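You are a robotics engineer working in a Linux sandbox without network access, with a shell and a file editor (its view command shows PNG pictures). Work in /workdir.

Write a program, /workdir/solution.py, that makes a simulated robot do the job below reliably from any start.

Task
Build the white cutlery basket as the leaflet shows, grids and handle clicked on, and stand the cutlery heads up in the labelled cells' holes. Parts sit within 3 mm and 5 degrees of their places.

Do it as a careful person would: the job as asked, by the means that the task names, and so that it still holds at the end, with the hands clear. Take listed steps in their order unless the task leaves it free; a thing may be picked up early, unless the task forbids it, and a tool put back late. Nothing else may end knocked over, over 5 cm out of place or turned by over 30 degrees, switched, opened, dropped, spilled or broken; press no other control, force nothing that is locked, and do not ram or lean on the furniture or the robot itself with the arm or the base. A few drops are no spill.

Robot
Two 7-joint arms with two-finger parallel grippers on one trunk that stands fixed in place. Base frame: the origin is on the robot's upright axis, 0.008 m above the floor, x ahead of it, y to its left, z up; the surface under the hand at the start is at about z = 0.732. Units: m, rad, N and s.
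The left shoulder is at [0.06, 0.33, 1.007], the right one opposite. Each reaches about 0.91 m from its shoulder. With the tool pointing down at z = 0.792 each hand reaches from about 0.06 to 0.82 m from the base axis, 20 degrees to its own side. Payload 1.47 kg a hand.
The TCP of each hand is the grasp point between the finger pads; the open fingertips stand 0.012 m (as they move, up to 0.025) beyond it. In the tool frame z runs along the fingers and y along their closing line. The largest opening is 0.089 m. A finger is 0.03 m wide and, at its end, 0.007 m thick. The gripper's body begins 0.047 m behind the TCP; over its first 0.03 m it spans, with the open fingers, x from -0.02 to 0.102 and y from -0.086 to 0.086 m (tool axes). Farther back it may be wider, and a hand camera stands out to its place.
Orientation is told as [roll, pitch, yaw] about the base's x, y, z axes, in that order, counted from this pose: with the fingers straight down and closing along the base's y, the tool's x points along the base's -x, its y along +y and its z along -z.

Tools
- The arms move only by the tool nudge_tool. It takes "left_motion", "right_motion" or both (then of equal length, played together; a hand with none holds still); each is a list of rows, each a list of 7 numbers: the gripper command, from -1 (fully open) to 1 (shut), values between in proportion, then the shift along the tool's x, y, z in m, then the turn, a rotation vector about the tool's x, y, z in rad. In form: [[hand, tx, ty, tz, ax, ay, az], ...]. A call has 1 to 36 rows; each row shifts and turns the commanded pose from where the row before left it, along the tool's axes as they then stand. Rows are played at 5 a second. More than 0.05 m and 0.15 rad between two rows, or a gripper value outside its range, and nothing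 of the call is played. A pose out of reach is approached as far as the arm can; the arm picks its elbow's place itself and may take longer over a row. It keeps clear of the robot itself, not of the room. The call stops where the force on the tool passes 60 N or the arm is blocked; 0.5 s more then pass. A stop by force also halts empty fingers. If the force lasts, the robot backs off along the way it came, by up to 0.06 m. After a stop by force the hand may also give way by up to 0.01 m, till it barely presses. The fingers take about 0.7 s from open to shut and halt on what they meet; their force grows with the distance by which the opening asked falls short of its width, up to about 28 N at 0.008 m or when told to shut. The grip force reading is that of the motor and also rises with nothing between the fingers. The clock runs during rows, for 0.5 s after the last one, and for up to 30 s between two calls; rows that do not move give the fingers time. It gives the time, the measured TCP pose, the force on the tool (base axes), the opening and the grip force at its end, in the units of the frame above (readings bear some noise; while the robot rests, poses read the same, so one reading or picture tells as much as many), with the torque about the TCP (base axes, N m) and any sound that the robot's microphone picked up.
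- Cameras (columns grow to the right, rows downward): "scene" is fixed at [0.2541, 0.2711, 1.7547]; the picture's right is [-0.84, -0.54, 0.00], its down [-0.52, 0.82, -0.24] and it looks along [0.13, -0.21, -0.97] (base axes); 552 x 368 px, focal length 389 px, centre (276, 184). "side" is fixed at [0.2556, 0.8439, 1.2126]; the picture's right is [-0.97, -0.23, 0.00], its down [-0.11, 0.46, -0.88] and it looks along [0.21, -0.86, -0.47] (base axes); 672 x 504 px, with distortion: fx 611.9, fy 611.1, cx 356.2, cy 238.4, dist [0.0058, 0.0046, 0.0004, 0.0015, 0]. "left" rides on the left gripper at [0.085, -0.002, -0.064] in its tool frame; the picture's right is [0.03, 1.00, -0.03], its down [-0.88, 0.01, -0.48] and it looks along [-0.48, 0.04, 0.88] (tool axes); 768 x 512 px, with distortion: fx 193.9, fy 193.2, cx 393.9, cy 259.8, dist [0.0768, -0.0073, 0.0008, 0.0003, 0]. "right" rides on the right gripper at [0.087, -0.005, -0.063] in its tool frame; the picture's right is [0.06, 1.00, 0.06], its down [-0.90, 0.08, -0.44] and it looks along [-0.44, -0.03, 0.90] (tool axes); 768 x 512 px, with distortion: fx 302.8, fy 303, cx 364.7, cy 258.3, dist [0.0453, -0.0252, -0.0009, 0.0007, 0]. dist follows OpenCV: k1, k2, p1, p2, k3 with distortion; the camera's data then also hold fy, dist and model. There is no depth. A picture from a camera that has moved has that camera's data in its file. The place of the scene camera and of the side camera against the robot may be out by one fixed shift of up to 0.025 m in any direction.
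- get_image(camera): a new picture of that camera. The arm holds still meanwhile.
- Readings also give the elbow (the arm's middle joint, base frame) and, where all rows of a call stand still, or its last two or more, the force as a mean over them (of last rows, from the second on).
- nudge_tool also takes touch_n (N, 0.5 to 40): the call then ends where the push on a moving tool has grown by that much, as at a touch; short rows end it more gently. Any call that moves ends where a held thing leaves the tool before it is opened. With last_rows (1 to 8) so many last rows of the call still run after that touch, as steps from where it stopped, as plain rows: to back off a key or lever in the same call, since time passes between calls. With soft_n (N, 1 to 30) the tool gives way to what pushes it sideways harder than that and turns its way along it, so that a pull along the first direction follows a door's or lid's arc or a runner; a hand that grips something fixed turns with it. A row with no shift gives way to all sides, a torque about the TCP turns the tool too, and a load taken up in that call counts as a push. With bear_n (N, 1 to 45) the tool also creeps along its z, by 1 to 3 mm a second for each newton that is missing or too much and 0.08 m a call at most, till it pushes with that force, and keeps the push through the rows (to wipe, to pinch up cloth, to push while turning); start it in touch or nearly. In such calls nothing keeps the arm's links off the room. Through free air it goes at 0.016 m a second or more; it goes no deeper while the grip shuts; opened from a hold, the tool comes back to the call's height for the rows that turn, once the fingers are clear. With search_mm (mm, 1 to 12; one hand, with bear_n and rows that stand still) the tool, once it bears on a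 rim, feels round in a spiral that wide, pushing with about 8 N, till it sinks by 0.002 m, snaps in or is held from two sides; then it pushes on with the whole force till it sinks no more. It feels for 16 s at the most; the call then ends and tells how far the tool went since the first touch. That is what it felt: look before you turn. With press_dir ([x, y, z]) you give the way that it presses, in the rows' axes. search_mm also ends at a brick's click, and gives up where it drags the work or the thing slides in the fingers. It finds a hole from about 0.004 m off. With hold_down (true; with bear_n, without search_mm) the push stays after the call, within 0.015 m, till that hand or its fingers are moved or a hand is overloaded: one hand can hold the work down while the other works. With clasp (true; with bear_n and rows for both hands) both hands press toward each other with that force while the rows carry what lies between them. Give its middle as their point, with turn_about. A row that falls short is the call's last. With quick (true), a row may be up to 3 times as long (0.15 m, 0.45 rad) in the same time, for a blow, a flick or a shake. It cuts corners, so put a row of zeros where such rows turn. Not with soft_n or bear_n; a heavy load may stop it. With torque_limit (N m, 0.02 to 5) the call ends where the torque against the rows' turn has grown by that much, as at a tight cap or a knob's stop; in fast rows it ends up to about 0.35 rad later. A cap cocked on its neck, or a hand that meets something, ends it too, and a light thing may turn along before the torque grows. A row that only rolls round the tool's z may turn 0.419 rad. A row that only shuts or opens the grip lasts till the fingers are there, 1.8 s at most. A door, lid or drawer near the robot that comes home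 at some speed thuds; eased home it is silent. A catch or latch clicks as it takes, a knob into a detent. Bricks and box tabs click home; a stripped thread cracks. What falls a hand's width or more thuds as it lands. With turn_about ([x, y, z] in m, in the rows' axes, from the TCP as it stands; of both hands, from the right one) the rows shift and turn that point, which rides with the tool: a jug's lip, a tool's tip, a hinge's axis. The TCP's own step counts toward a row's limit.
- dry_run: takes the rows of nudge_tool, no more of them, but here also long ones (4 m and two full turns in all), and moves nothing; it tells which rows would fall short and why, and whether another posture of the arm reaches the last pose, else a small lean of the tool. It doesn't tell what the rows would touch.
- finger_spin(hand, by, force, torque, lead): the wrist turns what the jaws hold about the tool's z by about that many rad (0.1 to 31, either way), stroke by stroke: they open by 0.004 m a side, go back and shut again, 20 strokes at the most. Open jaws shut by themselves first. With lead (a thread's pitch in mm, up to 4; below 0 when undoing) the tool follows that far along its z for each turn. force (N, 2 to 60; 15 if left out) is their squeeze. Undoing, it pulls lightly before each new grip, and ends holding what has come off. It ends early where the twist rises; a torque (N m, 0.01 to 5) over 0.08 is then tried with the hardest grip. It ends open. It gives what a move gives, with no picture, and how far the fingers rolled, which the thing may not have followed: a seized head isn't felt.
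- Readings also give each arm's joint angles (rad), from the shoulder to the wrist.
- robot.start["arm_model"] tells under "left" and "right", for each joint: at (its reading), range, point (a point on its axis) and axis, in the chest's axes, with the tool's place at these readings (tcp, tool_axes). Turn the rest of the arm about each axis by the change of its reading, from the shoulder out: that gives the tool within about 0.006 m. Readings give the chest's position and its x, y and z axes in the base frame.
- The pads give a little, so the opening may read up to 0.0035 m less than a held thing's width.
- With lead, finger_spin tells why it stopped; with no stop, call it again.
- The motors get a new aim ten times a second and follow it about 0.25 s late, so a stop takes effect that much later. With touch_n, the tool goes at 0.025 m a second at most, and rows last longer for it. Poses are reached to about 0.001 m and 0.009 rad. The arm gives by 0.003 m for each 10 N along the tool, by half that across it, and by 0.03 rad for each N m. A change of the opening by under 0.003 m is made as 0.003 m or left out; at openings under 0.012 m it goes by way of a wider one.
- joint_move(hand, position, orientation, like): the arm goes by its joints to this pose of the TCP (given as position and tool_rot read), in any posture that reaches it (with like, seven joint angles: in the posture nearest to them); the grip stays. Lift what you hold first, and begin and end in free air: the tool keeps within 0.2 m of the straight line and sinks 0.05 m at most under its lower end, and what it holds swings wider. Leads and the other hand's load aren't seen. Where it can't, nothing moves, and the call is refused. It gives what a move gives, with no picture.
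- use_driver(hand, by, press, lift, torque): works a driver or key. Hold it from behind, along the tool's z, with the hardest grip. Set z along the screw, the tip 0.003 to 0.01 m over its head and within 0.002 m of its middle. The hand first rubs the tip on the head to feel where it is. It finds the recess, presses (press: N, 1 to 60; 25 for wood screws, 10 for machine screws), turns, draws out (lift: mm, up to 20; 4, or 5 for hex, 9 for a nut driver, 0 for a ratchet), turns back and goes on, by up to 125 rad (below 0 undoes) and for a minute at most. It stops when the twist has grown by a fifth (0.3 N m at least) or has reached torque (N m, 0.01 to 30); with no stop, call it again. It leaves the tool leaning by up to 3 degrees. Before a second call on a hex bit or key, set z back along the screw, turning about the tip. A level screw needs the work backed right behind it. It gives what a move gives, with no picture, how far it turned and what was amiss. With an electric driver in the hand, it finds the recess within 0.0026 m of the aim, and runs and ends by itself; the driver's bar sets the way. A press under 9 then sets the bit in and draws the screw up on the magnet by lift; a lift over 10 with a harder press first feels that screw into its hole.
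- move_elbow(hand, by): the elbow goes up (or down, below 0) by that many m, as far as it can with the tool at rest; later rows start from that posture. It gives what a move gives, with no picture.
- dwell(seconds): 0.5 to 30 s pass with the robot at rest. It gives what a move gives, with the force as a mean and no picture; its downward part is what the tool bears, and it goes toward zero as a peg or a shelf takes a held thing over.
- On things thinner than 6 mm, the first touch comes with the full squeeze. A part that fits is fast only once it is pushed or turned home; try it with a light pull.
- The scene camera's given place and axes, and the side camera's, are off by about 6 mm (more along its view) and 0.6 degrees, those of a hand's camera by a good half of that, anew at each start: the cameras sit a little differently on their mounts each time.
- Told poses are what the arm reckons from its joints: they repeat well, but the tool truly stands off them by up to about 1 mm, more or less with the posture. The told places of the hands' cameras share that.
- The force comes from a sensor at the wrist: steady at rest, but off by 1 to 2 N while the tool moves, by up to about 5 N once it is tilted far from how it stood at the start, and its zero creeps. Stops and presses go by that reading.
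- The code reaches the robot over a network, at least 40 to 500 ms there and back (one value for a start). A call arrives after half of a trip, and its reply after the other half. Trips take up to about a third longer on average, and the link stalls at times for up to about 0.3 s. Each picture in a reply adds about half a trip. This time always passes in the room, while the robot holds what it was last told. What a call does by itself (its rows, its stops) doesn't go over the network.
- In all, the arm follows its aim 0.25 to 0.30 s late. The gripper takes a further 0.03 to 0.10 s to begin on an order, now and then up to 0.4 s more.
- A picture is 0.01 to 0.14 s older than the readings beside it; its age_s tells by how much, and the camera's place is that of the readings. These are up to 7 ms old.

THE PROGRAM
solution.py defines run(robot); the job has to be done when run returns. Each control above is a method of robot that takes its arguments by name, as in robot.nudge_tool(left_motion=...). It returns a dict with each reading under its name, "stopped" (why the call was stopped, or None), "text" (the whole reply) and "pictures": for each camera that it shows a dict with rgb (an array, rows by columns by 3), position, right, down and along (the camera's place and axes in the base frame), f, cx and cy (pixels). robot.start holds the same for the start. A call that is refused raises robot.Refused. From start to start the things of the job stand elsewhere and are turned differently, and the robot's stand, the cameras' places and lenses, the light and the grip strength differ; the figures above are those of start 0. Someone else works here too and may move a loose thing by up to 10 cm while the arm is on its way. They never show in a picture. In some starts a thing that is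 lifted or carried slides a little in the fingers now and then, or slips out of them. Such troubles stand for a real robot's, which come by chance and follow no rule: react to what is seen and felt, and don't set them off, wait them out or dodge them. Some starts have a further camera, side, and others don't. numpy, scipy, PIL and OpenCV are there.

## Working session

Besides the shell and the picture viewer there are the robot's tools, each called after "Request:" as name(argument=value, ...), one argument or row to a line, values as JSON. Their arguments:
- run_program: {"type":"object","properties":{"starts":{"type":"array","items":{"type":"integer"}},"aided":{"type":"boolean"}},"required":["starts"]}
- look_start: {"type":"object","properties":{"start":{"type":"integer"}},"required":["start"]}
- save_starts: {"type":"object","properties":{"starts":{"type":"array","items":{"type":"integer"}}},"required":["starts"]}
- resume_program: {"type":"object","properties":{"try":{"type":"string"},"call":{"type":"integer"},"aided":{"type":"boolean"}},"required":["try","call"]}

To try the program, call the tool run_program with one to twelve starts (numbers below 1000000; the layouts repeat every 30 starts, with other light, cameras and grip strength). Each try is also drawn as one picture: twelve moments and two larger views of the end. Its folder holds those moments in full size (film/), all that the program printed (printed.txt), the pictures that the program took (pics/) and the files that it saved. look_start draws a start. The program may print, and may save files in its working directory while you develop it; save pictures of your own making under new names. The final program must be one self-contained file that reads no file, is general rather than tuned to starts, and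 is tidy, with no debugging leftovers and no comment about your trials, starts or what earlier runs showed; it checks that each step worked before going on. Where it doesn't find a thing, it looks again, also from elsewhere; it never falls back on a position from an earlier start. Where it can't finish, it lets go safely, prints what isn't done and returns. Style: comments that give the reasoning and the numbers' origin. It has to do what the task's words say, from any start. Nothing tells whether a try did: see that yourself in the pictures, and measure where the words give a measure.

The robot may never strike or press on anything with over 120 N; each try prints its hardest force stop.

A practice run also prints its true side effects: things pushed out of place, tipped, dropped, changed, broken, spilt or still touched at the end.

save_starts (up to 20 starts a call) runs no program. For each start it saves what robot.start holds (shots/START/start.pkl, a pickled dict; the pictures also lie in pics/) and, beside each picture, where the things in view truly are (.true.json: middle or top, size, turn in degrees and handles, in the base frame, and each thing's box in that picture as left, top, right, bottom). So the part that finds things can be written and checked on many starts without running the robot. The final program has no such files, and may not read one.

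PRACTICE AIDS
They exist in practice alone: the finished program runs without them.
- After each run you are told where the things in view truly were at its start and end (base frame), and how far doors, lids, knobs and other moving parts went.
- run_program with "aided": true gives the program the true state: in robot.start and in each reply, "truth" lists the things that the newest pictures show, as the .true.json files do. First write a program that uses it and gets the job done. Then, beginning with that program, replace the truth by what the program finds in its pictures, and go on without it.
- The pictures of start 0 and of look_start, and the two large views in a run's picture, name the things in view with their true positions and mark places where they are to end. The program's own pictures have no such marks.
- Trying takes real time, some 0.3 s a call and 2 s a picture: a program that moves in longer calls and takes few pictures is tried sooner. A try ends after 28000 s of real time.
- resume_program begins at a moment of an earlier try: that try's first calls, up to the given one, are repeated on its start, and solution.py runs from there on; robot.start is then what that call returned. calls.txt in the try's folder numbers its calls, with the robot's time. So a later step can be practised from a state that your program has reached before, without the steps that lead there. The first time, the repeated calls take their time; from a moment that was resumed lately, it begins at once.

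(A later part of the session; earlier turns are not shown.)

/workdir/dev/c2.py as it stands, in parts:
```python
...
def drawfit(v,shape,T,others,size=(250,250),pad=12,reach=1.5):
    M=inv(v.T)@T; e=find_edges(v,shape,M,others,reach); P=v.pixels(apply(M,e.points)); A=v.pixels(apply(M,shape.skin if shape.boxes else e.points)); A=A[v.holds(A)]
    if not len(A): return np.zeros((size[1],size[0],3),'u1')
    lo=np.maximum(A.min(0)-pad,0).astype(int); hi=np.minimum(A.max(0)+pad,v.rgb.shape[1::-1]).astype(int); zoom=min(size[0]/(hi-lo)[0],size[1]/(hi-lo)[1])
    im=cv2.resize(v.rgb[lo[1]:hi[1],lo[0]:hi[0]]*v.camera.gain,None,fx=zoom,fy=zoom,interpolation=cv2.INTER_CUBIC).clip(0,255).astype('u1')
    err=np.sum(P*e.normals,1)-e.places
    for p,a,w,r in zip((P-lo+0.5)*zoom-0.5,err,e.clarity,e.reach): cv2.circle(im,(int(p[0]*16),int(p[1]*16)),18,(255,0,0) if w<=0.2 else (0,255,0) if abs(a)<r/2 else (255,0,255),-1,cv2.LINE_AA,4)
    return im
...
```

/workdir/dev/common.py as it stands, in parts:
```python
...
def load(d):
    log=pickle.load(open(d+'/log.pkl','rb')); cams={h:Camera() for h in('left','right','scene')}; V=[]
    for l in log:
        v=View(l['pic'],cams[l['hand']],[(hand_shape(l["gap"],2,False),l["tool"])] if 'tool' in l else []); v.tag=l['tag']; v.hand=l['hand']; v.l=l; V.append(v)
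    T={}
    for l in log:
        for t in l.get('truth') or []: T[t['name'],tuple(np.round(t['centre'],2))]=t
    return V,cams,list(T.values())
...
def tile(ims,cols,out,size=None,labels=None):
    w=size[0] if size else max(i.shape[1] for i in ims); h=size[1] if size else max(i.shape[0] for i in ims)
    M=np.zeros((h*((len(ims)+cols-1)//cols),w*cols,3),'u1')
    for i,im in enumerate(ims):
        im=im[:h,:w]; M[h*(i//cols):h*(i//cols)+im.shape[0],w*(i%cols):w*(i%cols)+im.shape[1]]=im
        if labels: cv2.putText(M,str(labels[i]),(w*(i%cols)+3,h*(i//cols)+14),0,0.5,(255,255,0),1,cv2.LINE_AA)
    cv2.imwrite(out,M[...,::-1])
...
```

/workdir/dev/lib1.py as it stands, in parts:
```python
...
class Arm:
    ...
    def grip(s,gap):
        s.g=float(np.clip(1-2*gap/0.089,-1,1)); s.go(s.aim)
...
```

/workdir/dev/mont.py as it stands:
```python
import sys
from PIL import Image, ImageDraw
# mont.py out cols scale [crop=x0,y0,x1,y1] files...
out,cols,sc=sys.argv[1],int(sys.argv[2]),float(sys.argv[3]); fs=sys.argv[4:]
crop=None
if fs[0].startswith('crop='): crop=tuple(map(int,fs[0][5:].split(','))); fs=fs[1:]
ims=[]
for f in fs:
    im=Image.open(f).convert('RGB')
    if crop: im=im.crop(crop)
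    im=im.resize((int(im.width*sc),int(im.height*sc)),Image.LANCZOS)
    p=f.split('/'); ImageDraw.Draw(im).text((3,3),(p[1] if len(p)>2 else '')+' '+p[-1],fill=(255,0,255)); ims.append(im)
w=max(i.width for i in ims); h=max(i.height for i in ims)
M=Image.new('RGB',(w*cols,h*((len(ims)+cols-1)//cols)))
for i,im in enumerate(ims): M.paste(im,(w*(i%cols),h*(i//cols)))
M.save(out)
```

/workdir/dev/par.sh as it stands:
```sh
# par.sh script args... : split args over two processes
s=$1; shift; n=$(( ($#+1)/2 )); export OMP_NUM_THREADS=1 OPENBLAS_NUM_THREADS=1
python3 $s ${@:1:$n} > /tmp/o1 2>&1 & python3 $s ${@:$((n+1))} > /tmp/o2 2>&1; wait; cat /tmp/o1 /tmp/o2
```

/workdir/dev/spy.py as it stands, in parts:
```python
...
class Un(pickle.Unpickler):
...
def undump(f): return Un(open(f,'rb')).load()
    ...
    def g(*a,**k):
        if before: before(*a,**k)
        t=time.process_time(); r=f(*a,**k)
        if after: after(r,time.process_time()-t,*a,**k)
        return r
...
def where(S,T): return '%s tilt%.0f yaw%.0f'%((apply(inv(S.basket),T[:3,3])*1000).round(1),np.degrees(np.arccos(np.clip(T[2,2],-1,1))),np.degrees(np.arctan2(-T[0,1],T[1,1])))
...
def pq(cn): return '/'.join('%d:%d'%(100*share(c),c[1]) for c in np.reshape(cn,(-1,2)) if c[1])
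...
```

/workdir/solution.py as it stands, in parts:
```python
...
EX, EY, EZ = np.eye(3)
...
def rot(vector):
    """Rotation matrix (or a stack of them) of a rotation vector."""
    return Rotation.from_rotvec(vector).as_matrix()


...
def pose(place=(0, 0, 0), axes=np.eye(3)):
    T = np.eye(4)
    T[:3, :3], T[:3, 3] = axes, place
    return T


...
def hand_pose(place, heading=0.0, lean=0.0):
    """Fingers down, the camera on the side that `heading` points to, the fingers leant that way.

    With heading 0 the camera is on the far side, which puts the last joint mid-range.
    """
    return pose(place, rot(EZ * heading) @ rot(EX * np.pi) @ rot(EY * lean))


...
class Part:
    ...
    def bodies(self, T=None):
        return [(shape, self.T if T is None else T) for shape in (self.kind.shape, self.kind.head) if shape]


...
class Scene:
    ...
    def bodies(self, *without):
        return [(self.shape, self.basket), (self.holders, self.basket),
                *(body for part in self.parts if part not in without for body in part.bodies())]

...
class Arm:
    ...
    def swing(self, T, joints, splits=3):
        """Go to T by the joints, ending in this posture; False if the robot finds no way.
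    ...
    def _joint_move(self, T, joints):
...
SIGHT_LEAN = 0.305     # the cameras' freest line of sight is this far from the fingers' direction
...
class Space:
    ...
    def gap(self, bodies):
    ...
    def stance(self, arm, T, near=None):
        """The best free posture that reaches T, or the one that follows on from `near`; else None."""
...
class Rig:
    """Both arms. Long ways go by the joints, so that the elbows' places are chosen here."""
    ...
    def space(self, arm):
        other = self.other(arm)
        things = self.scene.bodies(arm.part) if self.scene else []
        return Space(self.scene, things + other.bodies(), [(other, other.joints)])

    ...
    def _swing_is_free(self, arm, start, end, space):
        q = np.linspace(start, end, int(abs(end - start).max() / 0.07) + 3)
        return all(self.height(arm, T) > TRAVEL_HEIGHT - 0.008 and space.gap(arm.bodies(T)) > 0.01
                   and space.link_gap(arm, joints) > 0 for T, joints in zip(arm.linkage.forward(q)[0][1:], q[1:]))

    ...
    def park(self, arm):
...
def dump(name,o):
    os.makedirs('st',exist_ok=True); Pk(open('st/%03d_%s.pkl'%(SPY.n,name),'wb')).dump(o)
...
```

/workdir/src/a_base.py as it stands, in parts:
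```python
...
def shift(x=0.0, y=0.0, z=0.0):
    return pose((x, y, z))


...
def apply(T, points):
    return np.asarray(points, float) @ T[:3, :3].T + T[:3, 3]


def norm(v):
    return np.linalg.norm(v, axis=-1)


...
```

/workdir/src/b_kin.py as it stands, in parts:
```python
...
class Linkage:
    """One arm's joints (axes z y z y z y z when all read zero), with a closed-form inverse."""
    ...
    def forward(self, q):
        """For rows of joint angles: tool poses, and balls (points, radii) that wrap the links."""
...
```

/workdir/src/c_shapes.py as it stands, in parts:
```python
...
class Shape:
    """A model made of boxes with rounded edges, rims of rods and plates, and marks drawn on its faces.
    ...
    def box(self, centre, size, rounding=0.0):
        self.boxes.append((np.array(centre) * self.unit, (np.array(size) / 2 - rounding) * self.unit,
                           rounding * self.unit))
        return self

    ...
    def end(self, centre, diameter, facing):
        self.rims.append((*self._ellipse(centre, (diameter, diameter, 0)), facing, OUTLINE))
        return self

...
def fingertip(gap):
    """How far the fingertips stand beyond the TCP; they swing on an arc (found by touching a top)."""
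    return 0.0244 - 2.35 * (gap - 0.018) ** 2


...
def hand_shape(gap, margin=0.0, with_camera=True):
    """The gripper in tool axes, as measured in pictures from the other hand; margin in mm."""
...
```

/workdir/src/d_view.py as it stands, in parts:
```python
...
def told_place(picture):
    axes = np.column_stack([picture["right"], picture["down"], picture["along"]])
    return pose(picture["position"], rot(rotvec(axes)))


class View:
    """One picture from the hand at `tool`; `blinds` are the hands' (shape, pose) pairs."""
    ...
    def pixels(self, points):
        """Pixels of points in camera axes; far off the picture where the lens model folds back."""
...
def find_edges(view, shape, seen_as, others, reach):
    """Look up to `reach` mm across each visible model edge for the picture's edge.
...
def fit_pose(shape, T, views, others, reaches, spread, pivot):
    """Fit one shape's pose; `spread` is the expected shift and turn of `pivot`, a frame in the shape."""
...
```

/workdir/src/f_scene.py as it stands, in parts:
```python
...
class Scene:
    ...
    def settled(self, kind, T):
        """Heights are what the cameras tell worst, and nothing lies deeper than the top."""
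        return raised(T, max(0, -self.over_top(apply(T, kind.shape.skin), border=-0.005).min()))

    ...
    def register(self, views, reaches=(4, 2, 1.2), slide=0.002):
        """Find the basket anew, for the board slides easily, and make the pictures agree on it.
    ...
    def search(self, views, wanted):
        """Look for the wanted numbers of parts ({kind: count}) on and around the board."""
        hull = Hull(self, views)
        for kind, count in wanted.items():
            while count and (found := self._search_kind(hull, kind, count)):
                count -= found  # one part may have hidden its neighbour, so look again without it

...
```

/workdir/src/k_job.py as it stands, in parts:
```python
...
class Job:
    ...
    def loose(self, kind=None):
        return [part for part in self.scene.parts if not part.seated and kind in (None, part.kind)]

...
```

View /workdir/v/a.png

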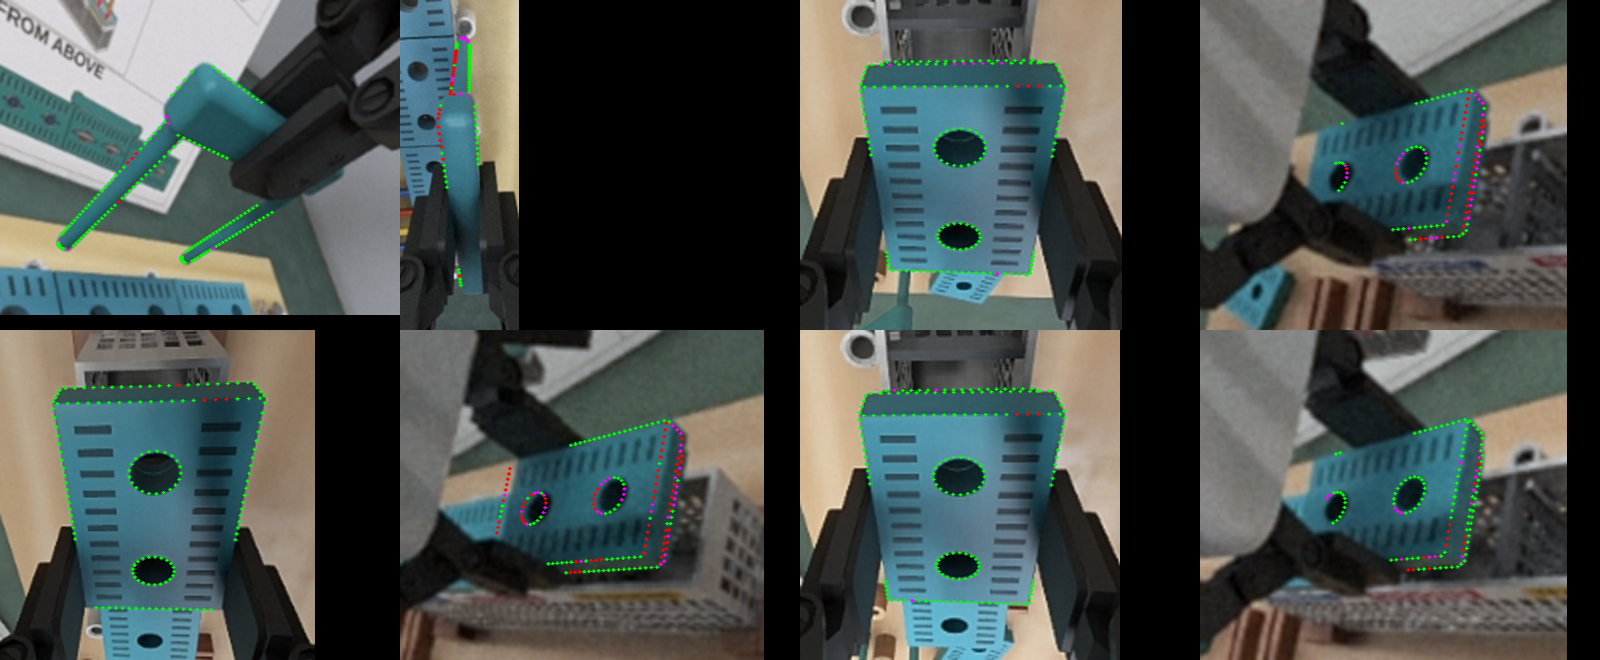

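```bash
cd /workdir && cat > dev/t43.py <<'E'
import sys,re,glob
for f in sys.argv[1:]:
    out=[]; n=0
    for l in open(f+'/trace.txt'):
        if ' PLAN ' in l: n=0
        m=re.search(r"locate (fork|spoon|teaspoon) \[.*?\] \[(.*?)\].*\('true', (\S+), (\S+)\)",l)
        if m:
            a=[float(x) for x in m[2].split()]; n+=1
            out.append(('| '+m[1][0]+' ' if n==1 else '')+'%.0f,%.0f(%s,%s)'%((a[0]**2+a[1]**2)**.5,a[2],m[3],m[4]))
    print(f[9:],*out)
E
python3 dev/t43.py runs/029_start{2,3,7,11,13,21,25}
```

```text
start2 | f 0,6(0,0) 1,-2(0,0) | f 0,7(0,3) 1,-3(0,0) | s 0,-1(0,0) 9,-30(0,0) 8,2(8,0) 2,1(2,0) | s 1,12(0,10) 1,-1(0,0) | t 1,12(1,16) 5,5(0,0) 5,0(4,0) 2,0(0,0) | t 10,-4(9,-6) 1,0(0,0)
start3 | f 0,-3(0,-5) 1,-2(0,0) | f 0,7(0,4) 0,2(0,0) | s 2,-31(0,-32) 0,1(0,0) | s 1,-17(0,-17) 1,-1(0,0) | t 0,14(0,15) 0,10(0,0) 2,-1(0,-1) | t 2,22(1,20) 2,-1(0,0)
start7 | f 0,8(0,2) 1,17(0,0) 0,9(0,0) 1,5(0,0) | f 0,5(1,7) 1,1(1,0) | s 1,-29(0,-29) 1,2(0,1) | s 0,7(0,12) 0,-0(0,-1) | t 1,-2(0,1) 1,2(0,1) | t 1,17(0,16) 2,3(0,1)
start11 | f 0,1(0,0) 0,3(0,0) | f 0,1(0,0) 0,-5(0,1) 0,-5(0,0) | s 1,1(0,2) 1,1(0,0) | s 1,-15(0,-15) 3,-1(2,0) | t 0,-2(1,3) 2,3(0,0) | t 2,-18(0,-20) 2,0(0,0)
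start13 | f 0,6(0,-2) 0,2(0,0) | f 1,3(0,5) 0,2(0,1) | s 1,-15(0,-15) 1,-2(0,1) | s 1,-11(0,-10) 1,-2(0,1) | t 6,-5(5,1) 1,-1(0,0) | t 2,-24(1,-21) 1,1(1,0)
start21 | f 0,1(0,-2) 0,2(0,0) | f 0,-5(0,-7) 0,1(0,0) | s 0,-1(0,1) 1,2(0,0) | s 3,14(0,8) 1,1(0,0) | t 2,19(2,18) 3,-1(0,0) | t 2,-22(0,-22) 3,1(0,0)
start25 | f 1,4(0,0) 0,-7(0,0) 1,-0(0,0) | f 0,0(0,0) 0,1(0,0) | s 1,2(0,3) 0,-0(0,0) | s 0,28(0,22) 1,0(0,0) | t 0,-0(0,5) 1,-1(0,-1) | t 2,-14(0,-16) 1,-1(0,0)
```

```bash
cd /workdir && cat dev/t29.py | cut -c1-250; awk '$1>=105 && $1<=133' runs/029_start2/trace.txt | cut -c1-200; sed -n 445,456p runs/029_start2/calls.txt | tr '\n' ';'
```

```text
# offline kinematic play-through of the whole job
W=1; exec(open('dev/t22.py').read())
LOG=[]
def _move(s,*path,**k):
    for B in path:
        for sh in np.linspace(0,1,int(max(apart(s.aim,B)[0]/0.03,apart(s.aim,B)[1]/0.1))+2)[1:]:
            q=s.linkage.inverse(between(s.aim,B,sh),0.02)
            if not len(q): LOG.append('REACH'); break
            b0=s.linkage.forward(s.joints)[1]; d=norm(s.linkage.forward(q)[1]-b0).max(1)
            if d.min()>0.1: LOG.append('JUMP%s'%s.joints)
            q=q[d<d.min()+0.02]
            s.joints=q[np.argmin(norm(q-s.joints))]
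        s.tool=s.aim=B
    if s.part: s.part.T=s.tool@s.held
    return True
def _swing(s,T,q,*a):
    N[0]+=1; s.tool=s.aim=T; s.joints=q
    if s.part: s.part.T=s.tool@s.held
    return True
def _gap(s,g): s.gap=s.asked_gap=g
Arm.move,Arm.swing,Arm.set_gap=_move,_swing,_gap
def _fetch(s):
    a,pk=s.arm,s.pick; s.rig.travel_over(a,pk.stance); s.post_watcher(); a.move(s.part.T@pk.twin@s.grip.T); a.gap=s.grip.width
    a.part,a.held,a.width=s.part,inv(s.grip.T),s.grip.width; a.move(raised(a.aim,0.025))
    LOG.append('%s%s%.1f'%(s.kind.name[0],a.name[0].upper(),s.grip.cost)+('h%.0f'%(s.put.height*1000) if s.put.height else ''))
def _insert(s):
    s.bring()
    if not s.post or apart(s.watcher.tool,s.post.T)[0]>0.005: LOG.append('NOWATCH')
    s.arm.move(raised(s.goal,s.put.height)@s.grip.T); s.let_go(); s.part.T=s.goal; return True
def _down(s): s.bring(); s.arm.move(raised(s.goal,s.put.height)@s.grip.T); s.let_go(); s.part.T=s.goal; LOG.append('(lay)')
Transfer.fetch,Transfer.insert,Transfer.set_down=_fetch,_insert,_down
Job.locate=lambda *a:None
Scene.lose=lambda *a:None
_r=Rig._routes
def _routes(*a):
    for r in _r(*a):
        if len(r)>2: LOG.append('via')
        yield r
Rig._routes=_routes
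_ti=Trouble.__init__; Trouble.__init__=lambda e,m:(LOG.append('<%s>'%m),_ti(e,m))[1]
if 'W2' not in globals():
  for s in map(int,sys.argv[1:]):
    rig,S,seats=world(s); j=Job.__new__(Job); j.rig,j.scene,j.seats=rig,S,[Seat(k,p) for k,p in seats]; LOG.clear(); N=[0]; t0=time.time()
    j.find_parts=lambda k:None
    for a in rig.arms: rig.park(a)
    for seat in j.seats:
        if not j.loose(seat.kind): LOG.append('--'); continue
        try: j.fill(seat,[])
        except Trouble:
            seat.part=seat.part or j.loose(seat.kind)[0]; seat.part.T,seat.part.seated=S.basket@seat.place,True
            for a in rig.arms: a.part=None
    j.clear_hands()
    print(s,'%.2f'%S.basket[0,3],*LOG,N,'%.0fs'%(time.time()-t0),flush=True)
110 227s REFUSED joint_move left it found no way there; nothing moved
110 227s REFUSED joint_move left it found no way there; nothing moved
112 232s REFUSED joint_move left it found no way there; nothing moved
117 241s search 4 {'divider': 1} -> 11 cpu 3.94
129 266s REFUSED joint_move left it found no way there; nothing moved
131 269s REFUSED joint_move left it found no way there; nothing moved
132 272s !! nudge_tool {'stopped': "stopped in row 3 (left hand): the arm was blocked (arm near the robot's body); the commanded pose is now the measured one"}
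132 272s TROUBLE the left hand was stopped on its way up grey 0:12/3:14/1:44/9:49; grey 0:5/13:9/1:62/4:58;
132 272s search 3 {'divider': 1} -> 12 cpu 1.73
132 272s PLAN none 1 cpu 0.2
132 272s PLAN none 1 cpu 0.21
132 272s PLAN none 1 cpu 0.2
132 272s PLAN grid left cost 0.6 at [-14.  273.5   0.3] tilt1 yaw15 open 67.37 to [-124.4    0.     0. ] tilt0 yaw-179 h 0.0 cpu 0.14
445 939.1 s nudge_tool;446 942.5 s nudge_tool;447 946.2 s joint_move;448 947.6 s dwell;449 949.9 s joint_move;450 951.3 s dwell;451 953.2 s joint_move;452 954.6 s dwell;453 958.5 s nudge_tool;454 960.5 s joint_move;455 961.9 s dwell;456 963.9 s joint_move;
```

```bash
cd /workdir && cat > dev/e11.py <<'E'

import pickle
def run(robot):
    rig=Rig(robot); rng=np.random.default_rng(1); L=[]
    for a in rig.arms: rig.park(a)
    for i in range(360):
        arm=rig.arms[i%2]; side=1 if arm is rig.left else -1; home=(arm.aim,arm.joints); sp=rig.space(arm)
        while True:
            p=np.array([rng.uniform(0.1,0.4),side*rng.uniform(-0.15,0.45),rng.uniform(0.93,1.1)])
            axes=rot(rng.uniform(0,1.2)*rot(EZ*rng.uniform(-1.5,1.5))@-EY)@hand_pose(p,rng.uniform(-.7,.7),SIGHT_LEAN)[:3,:3]
            st=sp.stance(arm,pose(p,axes))
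            if st and sp.gap(arm.bodies(st.T))>0.03 and abs(st.joints-arm.joints).max()<2.2 and rig._swing_is_free(arm,arm.joints,st.joints,sp): break
        try:
            ok=arm._joint_move(st.T,st.joints); L.append((arm.name,st.joints,arm.joints,int(ok)))
            if not arm.swing(*home): break
        except robot.Refused as e: L.append((arm.name,st.joints,None,str(e)))
    pickle.dump((L,robot.start['arm_model'],robot.start['chest position']),open('L.pkl','wb'))
    print(len(L),collections.Counter(l[3] for l in L))
E
cat src/*.py dev/e11.py > solution.py
```

```text
(no output)
```

Request:
run_program(
  starts=[9],
  aided=true,
)

```text
start 9: the program crashed; ended at 5 s after 2 calls; force stops 0; side effects: none; picture: runs/030_start9/film.png
truly, at the start (base frame, m): grey divider middle [0.648, 0.264, 0.794], turned -64.0 degrees; grey divider middle [0.663, 0.242, 0.794], turned -79.0 degrees; blue fork middle [0.718, -0.106, 0.772], turned -79.0 degrees; blue fork middle [0.74, -0.217, 0.772], turned -79.0 degrees; red spoon middle [0.745, -0.254, 0.772], turned -79.0 degrees; red spoon middle [0.724, -0.144, 0.772], turned -79.0 degrees; yellow teaspoon middle [0.716, -0.184, 0.772], turned -79.0 degrees; yellow teaspoon middle [0.73, -0.296, 0.772], turned -79.0 degrees; teal grid middle [0.509, 0.426, 0.762], turned 167.0 degrees; teal grid middle [0.557, 0.081, 0.763], turned 107.0 degrees; teal grid middle [0.662, 0.437, 0.763], turned 152.0 degrees; teal handle middle [0.74, 0.378, 0.805], turned -120.0 degrees
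truly, at the end (base frame, m): grey divider middle [0.648, 0.264, 0.794], turned -64.0 degrees; grey divider middle [0.663, 0.242, 0.794], turned -79.0 degrees; blue fork middle [0.718, -0.106, 0.772], turned -79.0 degrees; blue fork middle [0.74, -0.217, 0.772], turned -79.0 degrees; red spoon middle [0.745, -0.254, 0.772], turned -79.0 degrees; red spoon middle [0.724, -0.144, 0.772], turned -79.0 degrees; yellow teaspoon middle [0.716, -0.184, 0.772], turned -79.0 degrees; yellow teaspoon middle [0.73, -0.296, 0.772], turned -79.0 degrees; teal grid middle [0.509, 0.426, 0.762], turned 167.0 degrees; teal grid middle [0.557, 0.081, 0.763], turned 107.0 degrees; teal grid middle [0.662, 0.437, 0.763], turned 152.0 degrees; teal handle middle [0.74, 0.378, 0.805], turned -120.0 degrees
Traceback (most recent call last):
  File "solution.py", line 2028, in run
    for a in rig.arms: rig.park(a)
                       ~~~~~~~~^^^
  File "solution.py", line 1379, in park
    self.travel(arm, stance)
    ~~~~~~~~~~~^^^^^^^^^^^^^
  File "solution.py", line 1362, in travel
    self.travel_over(arm, stance, has_right_of_way)
    ~~~~~~~~~~~~~~~~^^^^^^^^^^^^^^^^^^^^^^^^^^^^^^^
  File "solution.py", line 1357, in travel_over
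    raise Trouble(f"no free way for the {arm.name} hand")
<run_path>.Trouble: no free way for the right hand
```

```bash
cd /workdir && sed -i 's/    for a in rig.arms: rig.park(a)/    rig.park(rig.left)/; s/arm=rig.arms\[i%2\]/arm=rig.left/; s/range(360)/range(250)/' dev/e11.py && cat src/*.py dev/e11.py > solution.py
```

```text
(no output)
```

Request:
run_program(
  starts=[9],
  aided=true,
)

```text
start 9: the program ran to its end; ended at 1634 s after 909 calls; force stops 0; side effects: none; picture: runs/031_start9/film.png
truly, at the start (base frame, m): grey divider middle [0.648, 0.264, 0.794], turned -64.0 degrees; grey divider middle [0.663, 0.242, 0.794], turned -79.0 degrees; blue fork middle [0.718, -0.106, 0.772], turned -79.0 degrees; blue fork middle [0.74, -0.217, 0.772], turned -79.0 degrees; red spoon middle [0.745, -0.254, 0.772], turned -79.0 degrees; red spoon middle [0.724, -0.144, 0.772], turned -79.0 degrees; yellow teaspoon middle [0.716, -0.184, 0.772], turned -79.0 degrees; yellow teaspoon middle [0.73, -0.296, 0.772], turned -79.0 degrees; teal grid middle [0.509, 0.426, 0.762], turned 167.0 degrees; teal grid middle [0.557, 0.081, 0.763], turned 107.0 degrees; teal grid middle [0.662, 0.437, 0.763], turned 152.0 degrees; teal handle middle [0.74, 0.378, 0.805], turned -120.0 degrees
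truly, at the end (base frame, m): grey divider middle [0.648, 0.264, 0.794], turned -64.0 degrees; grey divider middle [0.663, 0.242, 0.794], turned -79.0 degrees; blue fork middle [0.718, -0.106, 0.772], turned -79.0 degrees; blue fork middle [0.74, -0.217, 0.772], turned -79.0 degrees; red spoon middle [0.745, -0.254, 0.772], turned -79.0 degrees; red spoon middle [0.724, -0.144, 0.772], turned -79.0 degrees; yellow teaspoon middle [0.716, -0.184, 0.772], turned -79.0 degrees; yellow teaspoon middle [0.73, -0.296, 0.772], turned -79.0 degrees; teal grid middle [0.509, 0.426, 0.762], turned 167.0 degrees; teal grid middle [0.557, 0.081, 0.763], turned 107.0 degrees; teal grid middle [0.662, 0.437, 0.763], turned 152.0 degrees; teal handle middle [0.74, 0.378, 0.805], turned -120.0 degrees
250 Counter({1: 211, 'it found no way there; nothing moved': 39})
```

```bash
cd /workdir && cat > dev/t44.py <<'E'
exec(open('dev/c2.py').read())
L,M,C=pickle.load(open('runs/031_start9/L.pkl','rb')); K=Linkage(M['left'],np.array(C))
R=[]
for n,q,got,ok in L:
    T,b,r=K.forward(q); b=b[0]
    def col(p,sh): 
        d=p-sh; d[...,2]=d[...,2].clip(0); return norm(d)
    own=(col(b[3:],K.shoulder)-r[3:]).min()
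    R.append((ok==1,own,q,b[4],b[0],T[0][:3,3],None if got is None else abs(got-q).max()))
print('refused')
for r in sorted([r for r in R if not r[0]],key=lambda r:r[1]): print('%.3f'%r[1],r[2],'w',r[3],'e',r[4])
print('ok')
for r in sorted([r for r in R if r[0]],key=lambda r:r[1])[:14]: print('%.3f'%r[1],r[2],'w',r[3],'e',r[4],'%.2f'%r[6])
print()
for r in sorted([r for r in R if r[0]],key=lambda r:r[3][0])[:10]: print('%.3f'%r[1],r[2],'w',r[3],'e',r[4],'%.2f'%r[6])
E
python3 dev/t44.py
```

```text
refused
0.038 [-1.79 -1.28 -1.19  3.01 -0.26  2.51 -1.66] w [-0.11  0.35  1.06] e [0.07 0.05 1.11]
0.053 [-1.99 -1.67 -0.39  3.    0.25  2.29 -1.28] w [-0.01  0.32  1.17] e [0.16 0.05 1.03]
0.058 [-1.99 -1.39 -0.43  2.95  0.41  2.76 -1.34] w [-0.04  0.35  1.17] e [0.15 0.07 1.11]
0.068 [-2.   -1.75 -0.42  2.92  0.42  2.71 -1.62] w [-0.01  0.29  1.19] e [0.16 0.05 1.  ]
0.087 [-2.   -1.54  0.15  2.94  0.6   2.4  -1.8 ] w [0.07 0.37 1.2 ] e [0.19 0.07 1.07]
0.088 [-1.25 -1.63  0.25  3.04  0.86  2.15 -1.52] w [0.11 0.35 1.17] e [-0.02  0.05  1.04]
0.098 [ 1.99 -1.76  0.28  2.96 -0.27  1.91  1.84] w [0.01 0.36 1.19] e [0.17 0.61 1.  ]
0.099 [ 1.28 -1.72 -0.22  3.04 -0.53  1.82  1.7 ] w [0.1  0.33 1.17] e [-0.02  0.62  1.02]
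0.104 [-2.   -1.21 -0.13  2.82  0.45  2.47 -1.08] w [-0.    0.4   1.22] e [0.16 0.09 1.16]
0.105 [-1.99 -0.72 -0.25  2.81  0.21  2.29 -1.96] w [-0.07  0.47  1.15] e [0.11 0.18 1.26]
0.110 [ 1.99 -1.83  0.19  2.76 -0.12  2.4   1.22] w [0.04 0.41 1.25] e [0.17 0.61 0.98]
0.111 [-1.99 -0.97  0.6   2.94  0.98  2.09 -2.14] w [0.12 0.48 1.13] e [0.18 0.14 1.21]
0.112 [ 1.97 -1.19 -0.13  2.81 -0.47  2.37  1.94] w [0.05 0.23 1.22] e [0.17 0.56 1.16]
0.115 [-1.98 -1.12 -0.25  2.79  0.38  2.35 -1.26] w [-0.04  0.4   1.22] e [0.15 0.1  1.18]
0.123 [-1.97 -1.63  0.06  2.91  0.62  1.97 -1.44] w [0.07 0.35 1.21] e [0.18 0.06 1.04]
0.124 [-1.82 -1.68  0.05  2.81  0.4   2.12 -1.8 ] w [0.08 0.31 1.24] e [0.14 0.04 1.03]
0.126 [-1.87 -1.71  0.18  2.85  0.72  2.28 -0.94] w [0.1  0.32 1.23] e [0.16 0.05 1.02]
0.128 [ 1.99 -0.81  0.36  2.85 -0.45  1.97  1.96] w [-0.07  0.22  1.15] e [0.12 0.5  1.24]
0.132 [-1.98 -1.7  -0.13  2.83  0.39  1.96 -1.22] w [0.04 0.3  1.23] e [0.17 0.06 1.02]
0.144 [-2.   -1.14  0.31  2.84  0.64  1.96 -1.7 ] w [0.08 0.45 1.2 ] e [0.18 0.11 1.18]
0.145 [-1.8  -0.7   0.    2.84  0.64  1.96 -1.74] w [0.02 0.51 1.15] e [0.09 0.18 1.26]
0.153 [ 2.   -0.84  0.34  2.7  -0.39  2.16  2.1 ] w [-0.09  0.22  1.21] e [0.12 0.51 1.24]
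0.160 [-1.98 -1.45 -0.14  2.78  0.59  1.94 -2.  ] w [0.02 0.34 1.25] e [0.17 0.07 1.09]
0.226 [ 1.96 -0.31  0.1   2.59 -0.76  1.87  2.  ] w [-0.07  0.09  1.14] e [0.07 0.37 1.3 ]
0.268 [ 1.78 -0.27  0.03  2.4  -0.79  1.15  1.9 ] w [-0.01  0.03  1.19] e [0.06 0.36 1.3 ]
0.280 [ 1.49 -0.14  0.09  2.35 -0.54  0.75  2.12] w [ 0.06 -0.    1.16] e [0.06 0.32 1.3 ]
0.287 [ 0.19 -1.24  1.39  2.31  0.35  1.18  1.94] w [-0.1   0.    1.11] e [-0.22  0.33  1.11]
0.328 [-0.14 -1.25  1.33  2.11  0.62  1.6   0.26] w [-0.03 -0.06  1.15] e [-0.2   0.24  1.11]
0.332 [ 1.6   0.15 -0.03  2.09 -0.73  1.55  1.88] w [ 0.06 -0.08  1.14] e [0.06 0.24 1.29]
0.352 [ 1.45  0.34  0.02  1.98 -1.27  1.48  2.04] w [ 0.11 -0.12  1.09] e [0.08 0.18 1.27]
0.354 [ 1.78  0.16  0.17  1.97 -0.94  1.96  2.12] w [-0.09 -0.07  1.17] e [0.03 0.24 1.29]
0.355 [ 1.36  0.28 -0.01  1.97 -1.05  1.16  2.08] w [ 0.16 -0.11  1.12] e [0.09 0.2  1.27]
0.375 [ 1.44  0.28  0.05  1.85 -0.59  1.96  0.78] w [ 0.1  -0.13  1.16] e [0.07 0.2  1.27]
0.394 [ 1.47  0.57 -0.03  1.73 -1.13  1.67  1.46] w [ 0.12 -0.18  1.06] e [0.08 0.13 1.23]
0.397 [ 1.78  0.5  -0.01  1.71 -0.8   1.89  1.32] w [-0.04 -0.17  1.09] e [0.02 0.15 1.24]
0.427 [ 1.55  0.46  0.02  1.5  -0.5   1.81  2.16] w [ 0.06 -0.19  1.19] e [0.06 0.15 1.25]
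0.428 [ 1.56  0.73  0.    1.5  -0.95  2.    1.8 ] w [ 0.07 -0.22  1.04] e [0.06 0.1  1.19]
0.428 [ 1.4   0.65  0.02  1.49 -0.78  2.05  1.62] w [ 0.14 -0.21  1.09] e [0.1  0.11 1.21]
0.440 [ 1.45  0.62 -0.03  1.4  -0.86  2.19  1.68] w [ 0.14 -0.22  1.14] e [0.09 0.12 1.21]
ok
0.073 [-0.17 -0.91 -0.05  3.03  1.47  0.88 -1.68] w [0.19 0.36 1.12] e [-0.14  0.3   1.23] 0.02
0.100 [ 1.99 -1.46 -0.06  3.02 -0.79  2.11  1.14] w [0.05 0.27 1.17] e [0.18 0.59 1.09] 0.06
0.107 [-0.84 -1.33  0.54  2.92  1.33  1.76 -1.1 ] w [0.18 0.31 1.17] e [-0.1   0.11  1.12] 0.08
0.111 [ 0.94 -1.85 -0.39  3.04 -0.89  2.    1.26] w [0.11 0.37 1.16] e [-0.1   0.58  0.97] 0.09
0.114 [ 0.03 -1.44  0.16  3.04  0.38  0.87  0.12] w [0.12 0.3  1.16] e [-0.22  0.33  1.1 ] 0.01
0.115 [ 1.82 -1.75 -0.19  2.88 -0.79  2.46  0.92] w [0.1  0.34 1.22] e [0.14 0.62 1.01] 0.09
0.115 [ 1.98 -1.6   0.42  2.95 -0.67  2.    1.52] w [-0.02  0.34  1.19] e [0.16 0.61 1.05] 0.10
0.116 [-1.2  -0.54  0.06  2.9   1.16  1.52 -1.42] w [0.14 0.5  1.1 ] e [0.03 0.23 1.29] 0.06
0.119 [ 1.15 -1.59 -0.58  3.04 -1.39  1.4   1.7 ] w [0.16 0.33 1.15] e [-0.03  0.61  1.05] 0.01
0.119 [ 1.14 -1.52 -0.44  3.04 -0.72  1.26  0.9 ] w [0.14 0.32 1.15] e [-0.04  0.6   1.07] 0.06
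0.119 [ 0.6  -1.44 -0.42  3.04 -1.44  1.09  0.88] w [0.15 0.35 1.15] e [-0.16  0.51  1.09] 0.00
0.119 [ 1.08 -1.72 -0.31  3.03 -1.21  1.86  0.1 ] w [0.11 0.34 1.17] e [-0.07  0.6   1.01] 0.08
0.121 [-0.09 -1.81 -0.01  2.99 -0.07  1.59 -0.74] w [0.05 0.33 1.19] e [-0.24  0.3   0.99] 0.01
0.122 [ 0.57 -1.23 -0.13  3.02 -1.4   0.9   1.82] w [0.15 0.3  1.15] e [-0.15  0.47  1.15] 0.04

0.132 [ 2.   -0.7   0.32  2.98 -1.03  1.53  2.  ] w [-0.06  0.21  1.09] e [0.11 0.47 1.26] 0.03
0.143 [ 1.97 -0.67  0.17  2.94 -1.16  1.31  2.1 ] w [-0.04  0.19  1.11] e [0.11 0.46 1.27] 0.07
0.179 [ 1.95 -0.6   0.07  2.79 -0.78  1.45  1.72] w [-0.03  0.15  1.14] e [0.1  0.45 1.28] 0.08
0.115 [ 1.98 -1.6   0.42  2.95 -0.67  2.    1.52] w [-0.02  0.34  1.19] e [0.16 0.61 1.05] 0.10
0.282 [ 1.89  0.13 -0.09  2.34 -1.02  1.78  2.06] w [-0.02 -0.03  1.07] e [0.04 0.24 1.29] 0.08
0.128 [ 1.99 -1.14  0.24  3.   -0.74  1.61  1.44] w [-0.02  0.25  1.15] e [0.15 0.56 1.18] 0.06
0.223 [ 1.93 -0.68  0.01  2.6  -0.67  1.69  2.  ] w [-0.02  0.14  1.22] e [0.11 0.46 1.27] 0.09
0.190 [ 1.69 -1.4   0.24  2.55 -0.35  2.23  1.64] w [-0.01  0.34  1.31] e [0.08 0.61 1.11] 0.02
0.138 [ 1.99 -1.28  0.19  2.68 -0.42  2.57  1.22] w [-0.01  0.3   1.27] e [0.16 0.58 1.14] 0.06
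0.300 [ 1.83  0.16 -0.09  2.25 -0.75  1.87  1.76] w [-0.01 -0.05  1.08] e [0.04 0.23 1.29] 0.08
```

```bash
cd /workdir && ls runs/029_start25/im | awk -F_ '$1>=226 && $1<=240' | tr '\n' ' '; ls runs/029_start25/st | awk -F_ '$1>=215 && $1<=256' | tr '\n' ' '; sed -n 227,237p runs/029_start25/calls.txt | tr '\n' ';'; python3 dev/mont.py v/a.png 3 0.66 $(ls runs/029_start25/im/* | awk -F'im/' '{split($2,a,"_"); if (a[1]>=226 && a[1]<=236) print}')
```

```text
229_left.png 231_left.png 233_left.png 222_job.pkl 222_reg.pkl 237_job.pkl 254_search.pkl 227 512.3 s dwell;228 514.7 s nudge_tool;229 515.2 s get_image;230 519.7 s nudge_tool;231 520.2 s get_image;232 523.5 s nudge_tool;233 524.0 s get_image;234 526.1 s nudge_tool;235 528.1 s nudge_tool;236 530.1 s nudge_tool;237 533.4 s nudge_tool;
```

View /workdir/v/a.png

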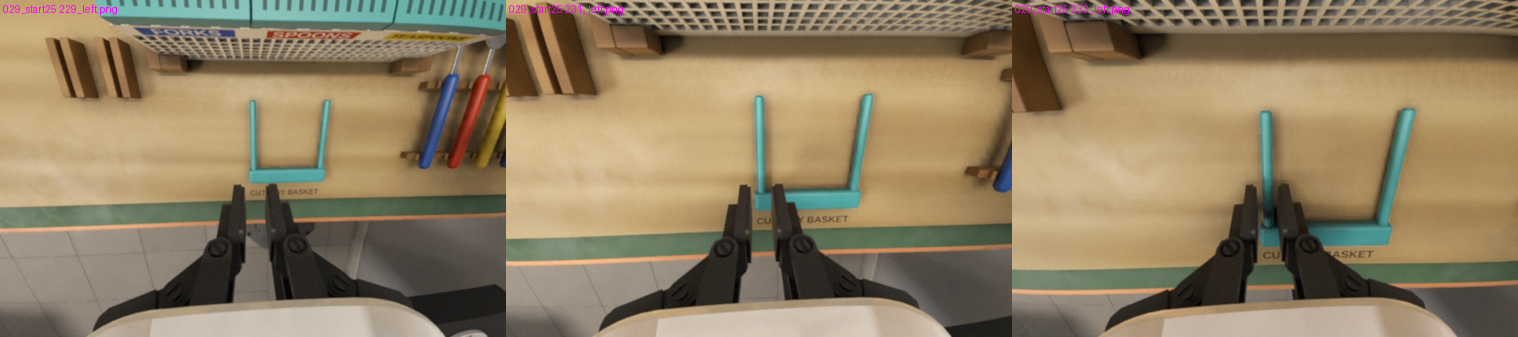

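```bash
cd /workdir && ls runs/029_start25/pics | sed -n 1,4p; cat > dev/t45.py <<'E'
exec(open('dev/c2.py').read())
run='runs/029_start25'; j=undump(run+'/st/222_job.pkl'); S=j.scene; arm=j.rig.left
ims=sorted(glob.glob(run+'/im/*')); pics=[p for p in sorted(glob.glob(run+'/pics/*.png')) if not os.path.basename(p).startswith('000')]
print(len(ims),len(pics))
V=[]
for n in (229,231,233):
    f=pics[[i for i,x in enumerate(ims) if os.path.basename(x).startswith('%03d'%n)][0]]
    p=json.load(open(f[:-4]+'.json')); p['rgb']=cv2.imread(f)[...,::-1].copy(); tool=told_place(p)@inv(arm.mount)
    V.append(View(p,arm.camera,tool,[(hand_shape(0.0134,2.0,False),tool)])); print(f,where(S,tool))
part=j.loose(S.kinds[2])[0]; kind=part.kind; print(where(S,part.T)); out=[]
for k in (1,2,3):
    T,c=fit_pose(kind.shape,part.T,V[:k],S.bodies(part),(4,2,1.5),[0.0005]*3+[0.01]*3,pose(kind.middle))
    part.T=S.settled(kind,T); g=lambda T:(apply(inv(S.basket)@T,np.array([[0,42.6,60],[0,-42.6,60],[0,42.6,0],[0,-42.6,0]])*S.unit)*1000)[:,2].round(1)
    print(pq(c),where(S,T),g(T),g(part.T)); out.append(drawfit(V[k-1],kind.shape,T,[],(400,400)))
tile(out,3,'v/a.png')
E
python3 dev/t45.py
```

```text
000_left.json
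000_left.png
000_right.json
000_right.png
126 126
runs/029_start25/pics/270_left.png [-141.4   42.3  138. ] tilt166 yaw174
runs/029_start25/pics/272_left.png [-140.9   41.8   69.3] tilt166 yaw173
runs/029_start25/pics/274_left.png [-130.1   41.3   32.8] tilt167 yaw173
[-66.4  -0.5   4.4] tilt90 yaw174
63:207 [-66.6  -1.2   3. ] tilt89 yaw174 [3.2 4.4 2.4 3.6] [5.6 6.8 4.8 6. ]
65:208/75:200 [-66.4  -1.    3.9] tilt89 yaw174 [3.6 6.9 2.2 5.5] [5.6 8.9 4.2 7.5]
65:208/77:200/71:187 [-65.8  -1.4   4.6] tilt88 yaw173 [4.2 9.3 2.  7.2] [ 6.  11.1  3.8  9. ]
```

View /workdir/v/a.png

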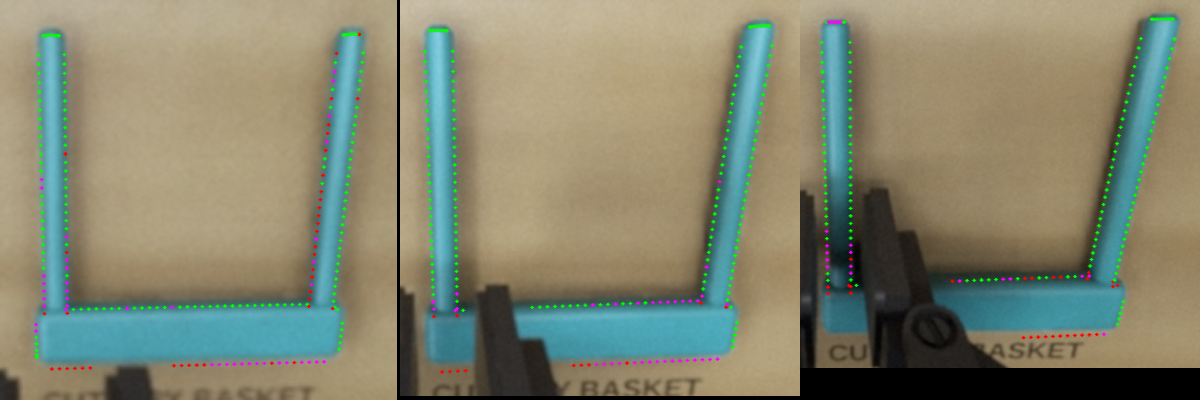

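```bash
cd /workdir && cat > dev/t46.py <<'E'
exec(open('dev/c2.py').read())
def hs(k,top,under,L=98,W=11.4,R=3.5,d=7.2):
    sh=Shape(k,'teal').box((0,0,(top+under)/2),(W,L,top-under),R)
    for y in (-42.6,42.6): sh.box((0,y,(under+6)/2),(d,d,under+6),d/2).end((0,y,0),4.5,-EZ)
    return sh
for run in sys.argv[1:]:
    for l in open('runs/%s/trace.txt'%run):
        if ' gauge ' in l:
            n=int(l.split()[0]); S,V,TR=undump('runs/%s/st/%03d_reg.pkl'%(run,n))
            if TR.kind.name=='handle': break
    S.register(V); k=S.unit*1000; others=S.bodies(TR.part); pads=inv(TR.arm.held)@shift(z=fingertip(TR.grip.width)-0.007); R=[]
    for top in (95.4,96.4,97.4,98.4,99.4):
        for h in (15,16,17,18,19):
            T,c=fit_pose(hs(k,top,top-h),TR.part.T@shift(z=(98.4-top)*S.unit),V,others,(3,1.5,1),(0.003,0.001,0.003,0.01,0.1,0.01),pads)
            sh=hs(k,top,top-h); E=0;W=0
            for v in V:
                M=inv(v.T)@T; e=find_edges(v,sh,M,others,1.5); err=np.sum(v.pixels(apply(M,e.points))*e.normals,1)-e.places; w=e.clarity*e.lengths; E+=w@np.exp(-(err/0.6)**2); W+=e.lengths.sum()
            R.append((round(100*E/W),top,h))
    print(run,'%.3f'%k,sorted(R)[::-1][:4],[r for r in R if r[1:]==(98.4,18)])
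E
bash dev/par.sh dev/t46.py 029_start{2,3,7,11,13,21,25}; python3 - <<'E'
import json,glob
for s in (0,2,3,7,11,13,21,25):
    D={}
    for f in glob.glob(f'/workdir/shots/{s}/pics/*.true.json'):
        d=json.load(open(f)); d=d if isinstance(d,list) else d.get('things',d)
        for t in d: D[t['name']]=t.get('size')
    print(s,D.get('teal handle'),D.get('teal grid'),D.get('blue fork'))
E
```

```text
029_start2 0.996 [(60, 99.4, 17), (60, 98.4, 17), (59, 99.4, 19), (57, 98.4, 19)] [(56, 98.4, 18)]
029_start3 1.029 [(69, 98.4, 19), (69, 98.4, 18), (68, 99.4, 19), (68, 96.4, 17)] [(69, 98.4, 18)]
029_start7 0.975 [(66, 99.4, 18), (65, 99.4, 17), (65, 98.4, 16), (64, 99.4, 16)] [(63, 98.4, 18)]
029_start11 1.041 [(70, 99.4, 19), (70, 98.4, 19), (69, 98.4, 18), (68, 99.4, 18)] [(69, 98.4, 18)]
029_start13 0.986 [(59, 98.4, 18), (56, 98.4, 19), (56, 97.4, 19), (56, 97.4, 18)] [(59, 98.4, 18)]
029_start21 0.992 [(72, 99.4, 19), (72, 99.4, 18), (72, 98.4, 19), (72, 98.4, 18)] [(72, 98.4, 18)]
029_start25 1.027 [(74, 98.4, 19), (70, 96.4, 17), (69, 97.4, 19), (68, 97.4, 18)] [(66, 98.4, 18)]
0 [0.096, 0.011, 0.097] [0.082, 0.051, 0.017] [0.022, 0.011, 0.181]
2 [0.097, 0.011, 0.098] [0.083, 0.051, 0.017] [0.022, 0.011, 0.183]
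3 [0.101, 0.012, 0.101] [0.086, 0.053, 0.018] [0.023, 0.011, 0.19]
7 [0.095, 0.011, 0.095] [0.081, 0.05, 0.017] [0.021, 0.011, 0.179]
11 [0.102, 0.012, 0.102] [0.087, 0.054, 0.018] [0.023, 0.011, 0.192]
13 [0.096, 0.011, 0.097] [0.082, 0.051, 0.017] [0.022, 0.011, 0.182]
21 [0.097, 0.011, 0.097] [0.083, 0.051, 0.017] [0.022, 0.011, 0.183]
25 [0.1, 0.012, 0.101] [0.086, 0.053, 0.018] [0.023, 0.011, 0.189]
```

```bash
cd /workdir && cat src/a_base.py | sed -n 14,103p; cat dev/t22.py | cut -c1-220 | head -40
```

```text
EX, EY, EZ = np.eye(3)


class Trouble(Exception):
    """A step did not work; the message says what was seen or felt."""


# ----------------------------------------------------------------------------------------------
# Poses (4 x 4 matrices)
# ----------------------------------------------------------------------------------------------

def rot(vector):
    """Rotation matrix (or a stack of them) of a rotation vector."""
    return Rotation.from_rotvec(vector).as_matrix()


def rotvec(matrix):
    return Rotation.from_matrix(matrix[..., :3, :3]).as_rotvec()


def pose(place=(0, 0, 0), axes=np.eye(3)):
    T = np.eye(4)
    T[:3, :3], T[:3, 3] = axes, place
    return T


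def shift(x=0.0, y=0.0, z=0.0):
    return pose((x, y, z))


def raised(T, height):
    return shift(z=height) @ T


def turn(axis, angle):
    return pose(axes=rot(np.asarray(axis) * angle))


def apply(T, points):
    return np.asarray(points, float) @ T[:3, :3].T + T[:3, 3]


def norm(v):
    return np.linalg.norm(v, axis=-1)


def unit(v):
    return v / np.maximum(norm(v), 1e-12)[..., None]


def apart(A, B):
    """Distance and angle between two poses."""
    return norm(A[:3, 3] - B[:3, 3]), norm(rotvec(inv(A) @ B))


def between(A, B, share):
    """The pose that lies this share of the straight way from A to B."""
    return pose(A[:3, 3] + share * (B[:3, 3] - A[:3, 3]), A[:3, :3] @ rot(share * rotvec(inv(A) @ B)))


def nudged(x):
    """The small move with the shift x[:3] and the turn x[3:6]."""
    return pose(x[:3], rot(x[3:6]))


def about(point, T):
    """The move T, with its turn made about this point."""
    return pose(point) @ T @ pose(-np.asarray(point))


def ramp(value, zero, one):
    return np.clip((value - zero) / (one - zero), 0, 1)


def lattice(*axes):
    return np.stack(np.meshgrid(*axes, indexing="ij"), -1).reshape(-1, len(axes))


def wrap(angle):
    return (angle + np.pi) % (2 * np.pi) - np.pi


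def hand_pose(place, heading=0.0, lean=0.0):
    """Fingers down, the camera on the side that `heading` points to, the fingers leant that way.

    With heading 0 the camera is on the far side, which puts the last joint mid-range.
    """
    return pose(place, rot(EZ * heading) @ rot(EX * np.pi) @ rot(EY * lean))


exec(open('dev/c2.py').read()); sys.path.insert(0,'dev'); from layouts import LAY,basket
class R: pass
def world(s):
    r=R(); r.start=pickle.load(open(f'shots/{s}/start.pkl','rb')); rig=Rig(r); x,y,z,a,k=basket(s); k*=0.982
    T=LAY[s]
    if s==9: T=[t for f in glob.glob('shots/9/pics/*.true.json') for t in json.load(open(f))['things']]; T=list({(t['name'],tuple(t['centre'])):t for t in T}.values()); x,y=.7355+.0075*np.cos(a),.0752+.0075*np.sin(a); z=
    S=rig.scene=Scene(pose((x,y,z),rot(EZ*a))@shift(-0.00725*k),k)
    for kind in S.kinds:
        for t in [t for t in T if t['name'].split()[-1]==kind.name][:NUMBERS[kind.name]]:
            S.parts.append(Part(kind,pose(t['centre'],rot(EZ*np.radians(t['yaw']+90)))@(turn(EY,np.pi/2) if kind.head else np.eye(4))@shift(z=-t['size'][2]/2)))
    d,g,h,f,sp,te=S.kinds
    seats=[(d,(0,y,FLOOR)) for y in(SLOT_Y,-SLOT_Y)]+[(g,(0,y,RIM[2]-PLUG)) for y in(CELL_Y,0,-CELL_Y)]+[(h,(SOCKET[0],0,HANDLE_SEAT))]+[(c,(0,y+e,FLOOR)) for c,y in((f,CELL_Y),(sp,0),(te,-CELL_Y)) for e in(HOLE_Y,-HOLE_
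    return rig,S,seats
if __name__=='__main__' and 'W' not in globals():
  for s in map(int,sys.argv[1:]):
    rig,S,seats=world(s); o=[]; F=[]; t0=time.time()
    for kind,p in seats:
        seat=Seat(kind,p); G=S.basket@seat.place; parts=[q for q in S.parts if q.kind is kind and not q.seated]
        if not parts: o.append('--'); continue
        pl=plan_transfer(rig,parts,seat.goals,[])
        q=pl.pick.part if pl else parts[0]; q.T=G; q.seated=True
        try: f=plan_finish(rig,q,Goal(seat.place,[],0.04 if kind.head else 0.01,0)); F.append('%s%.1f/%.0f'%(f[0].name[0].upper(),f[1].cost,f[1].width*1000))
        except Trouble: F.append('NONE!')
        o.append('%s%s%.1f/%.0f,%.0f h%.0f'%(kind.name[0],pl.arm.name[0].upper(),pl.grip.cost,pl.pick.stance.cost,pl.put.stance.cost,pl.put.height*1000) if pl else kind.name.upper()+'!!')
    print(s,'%.2f'%S.basket[0,3],*o[5:7],*F[6:],*[i for i,x in enumerate(F) if '!' in x],*[x for x in o if '!' in x],'%.0fs'%(time.time()-t0),flush=True)
```

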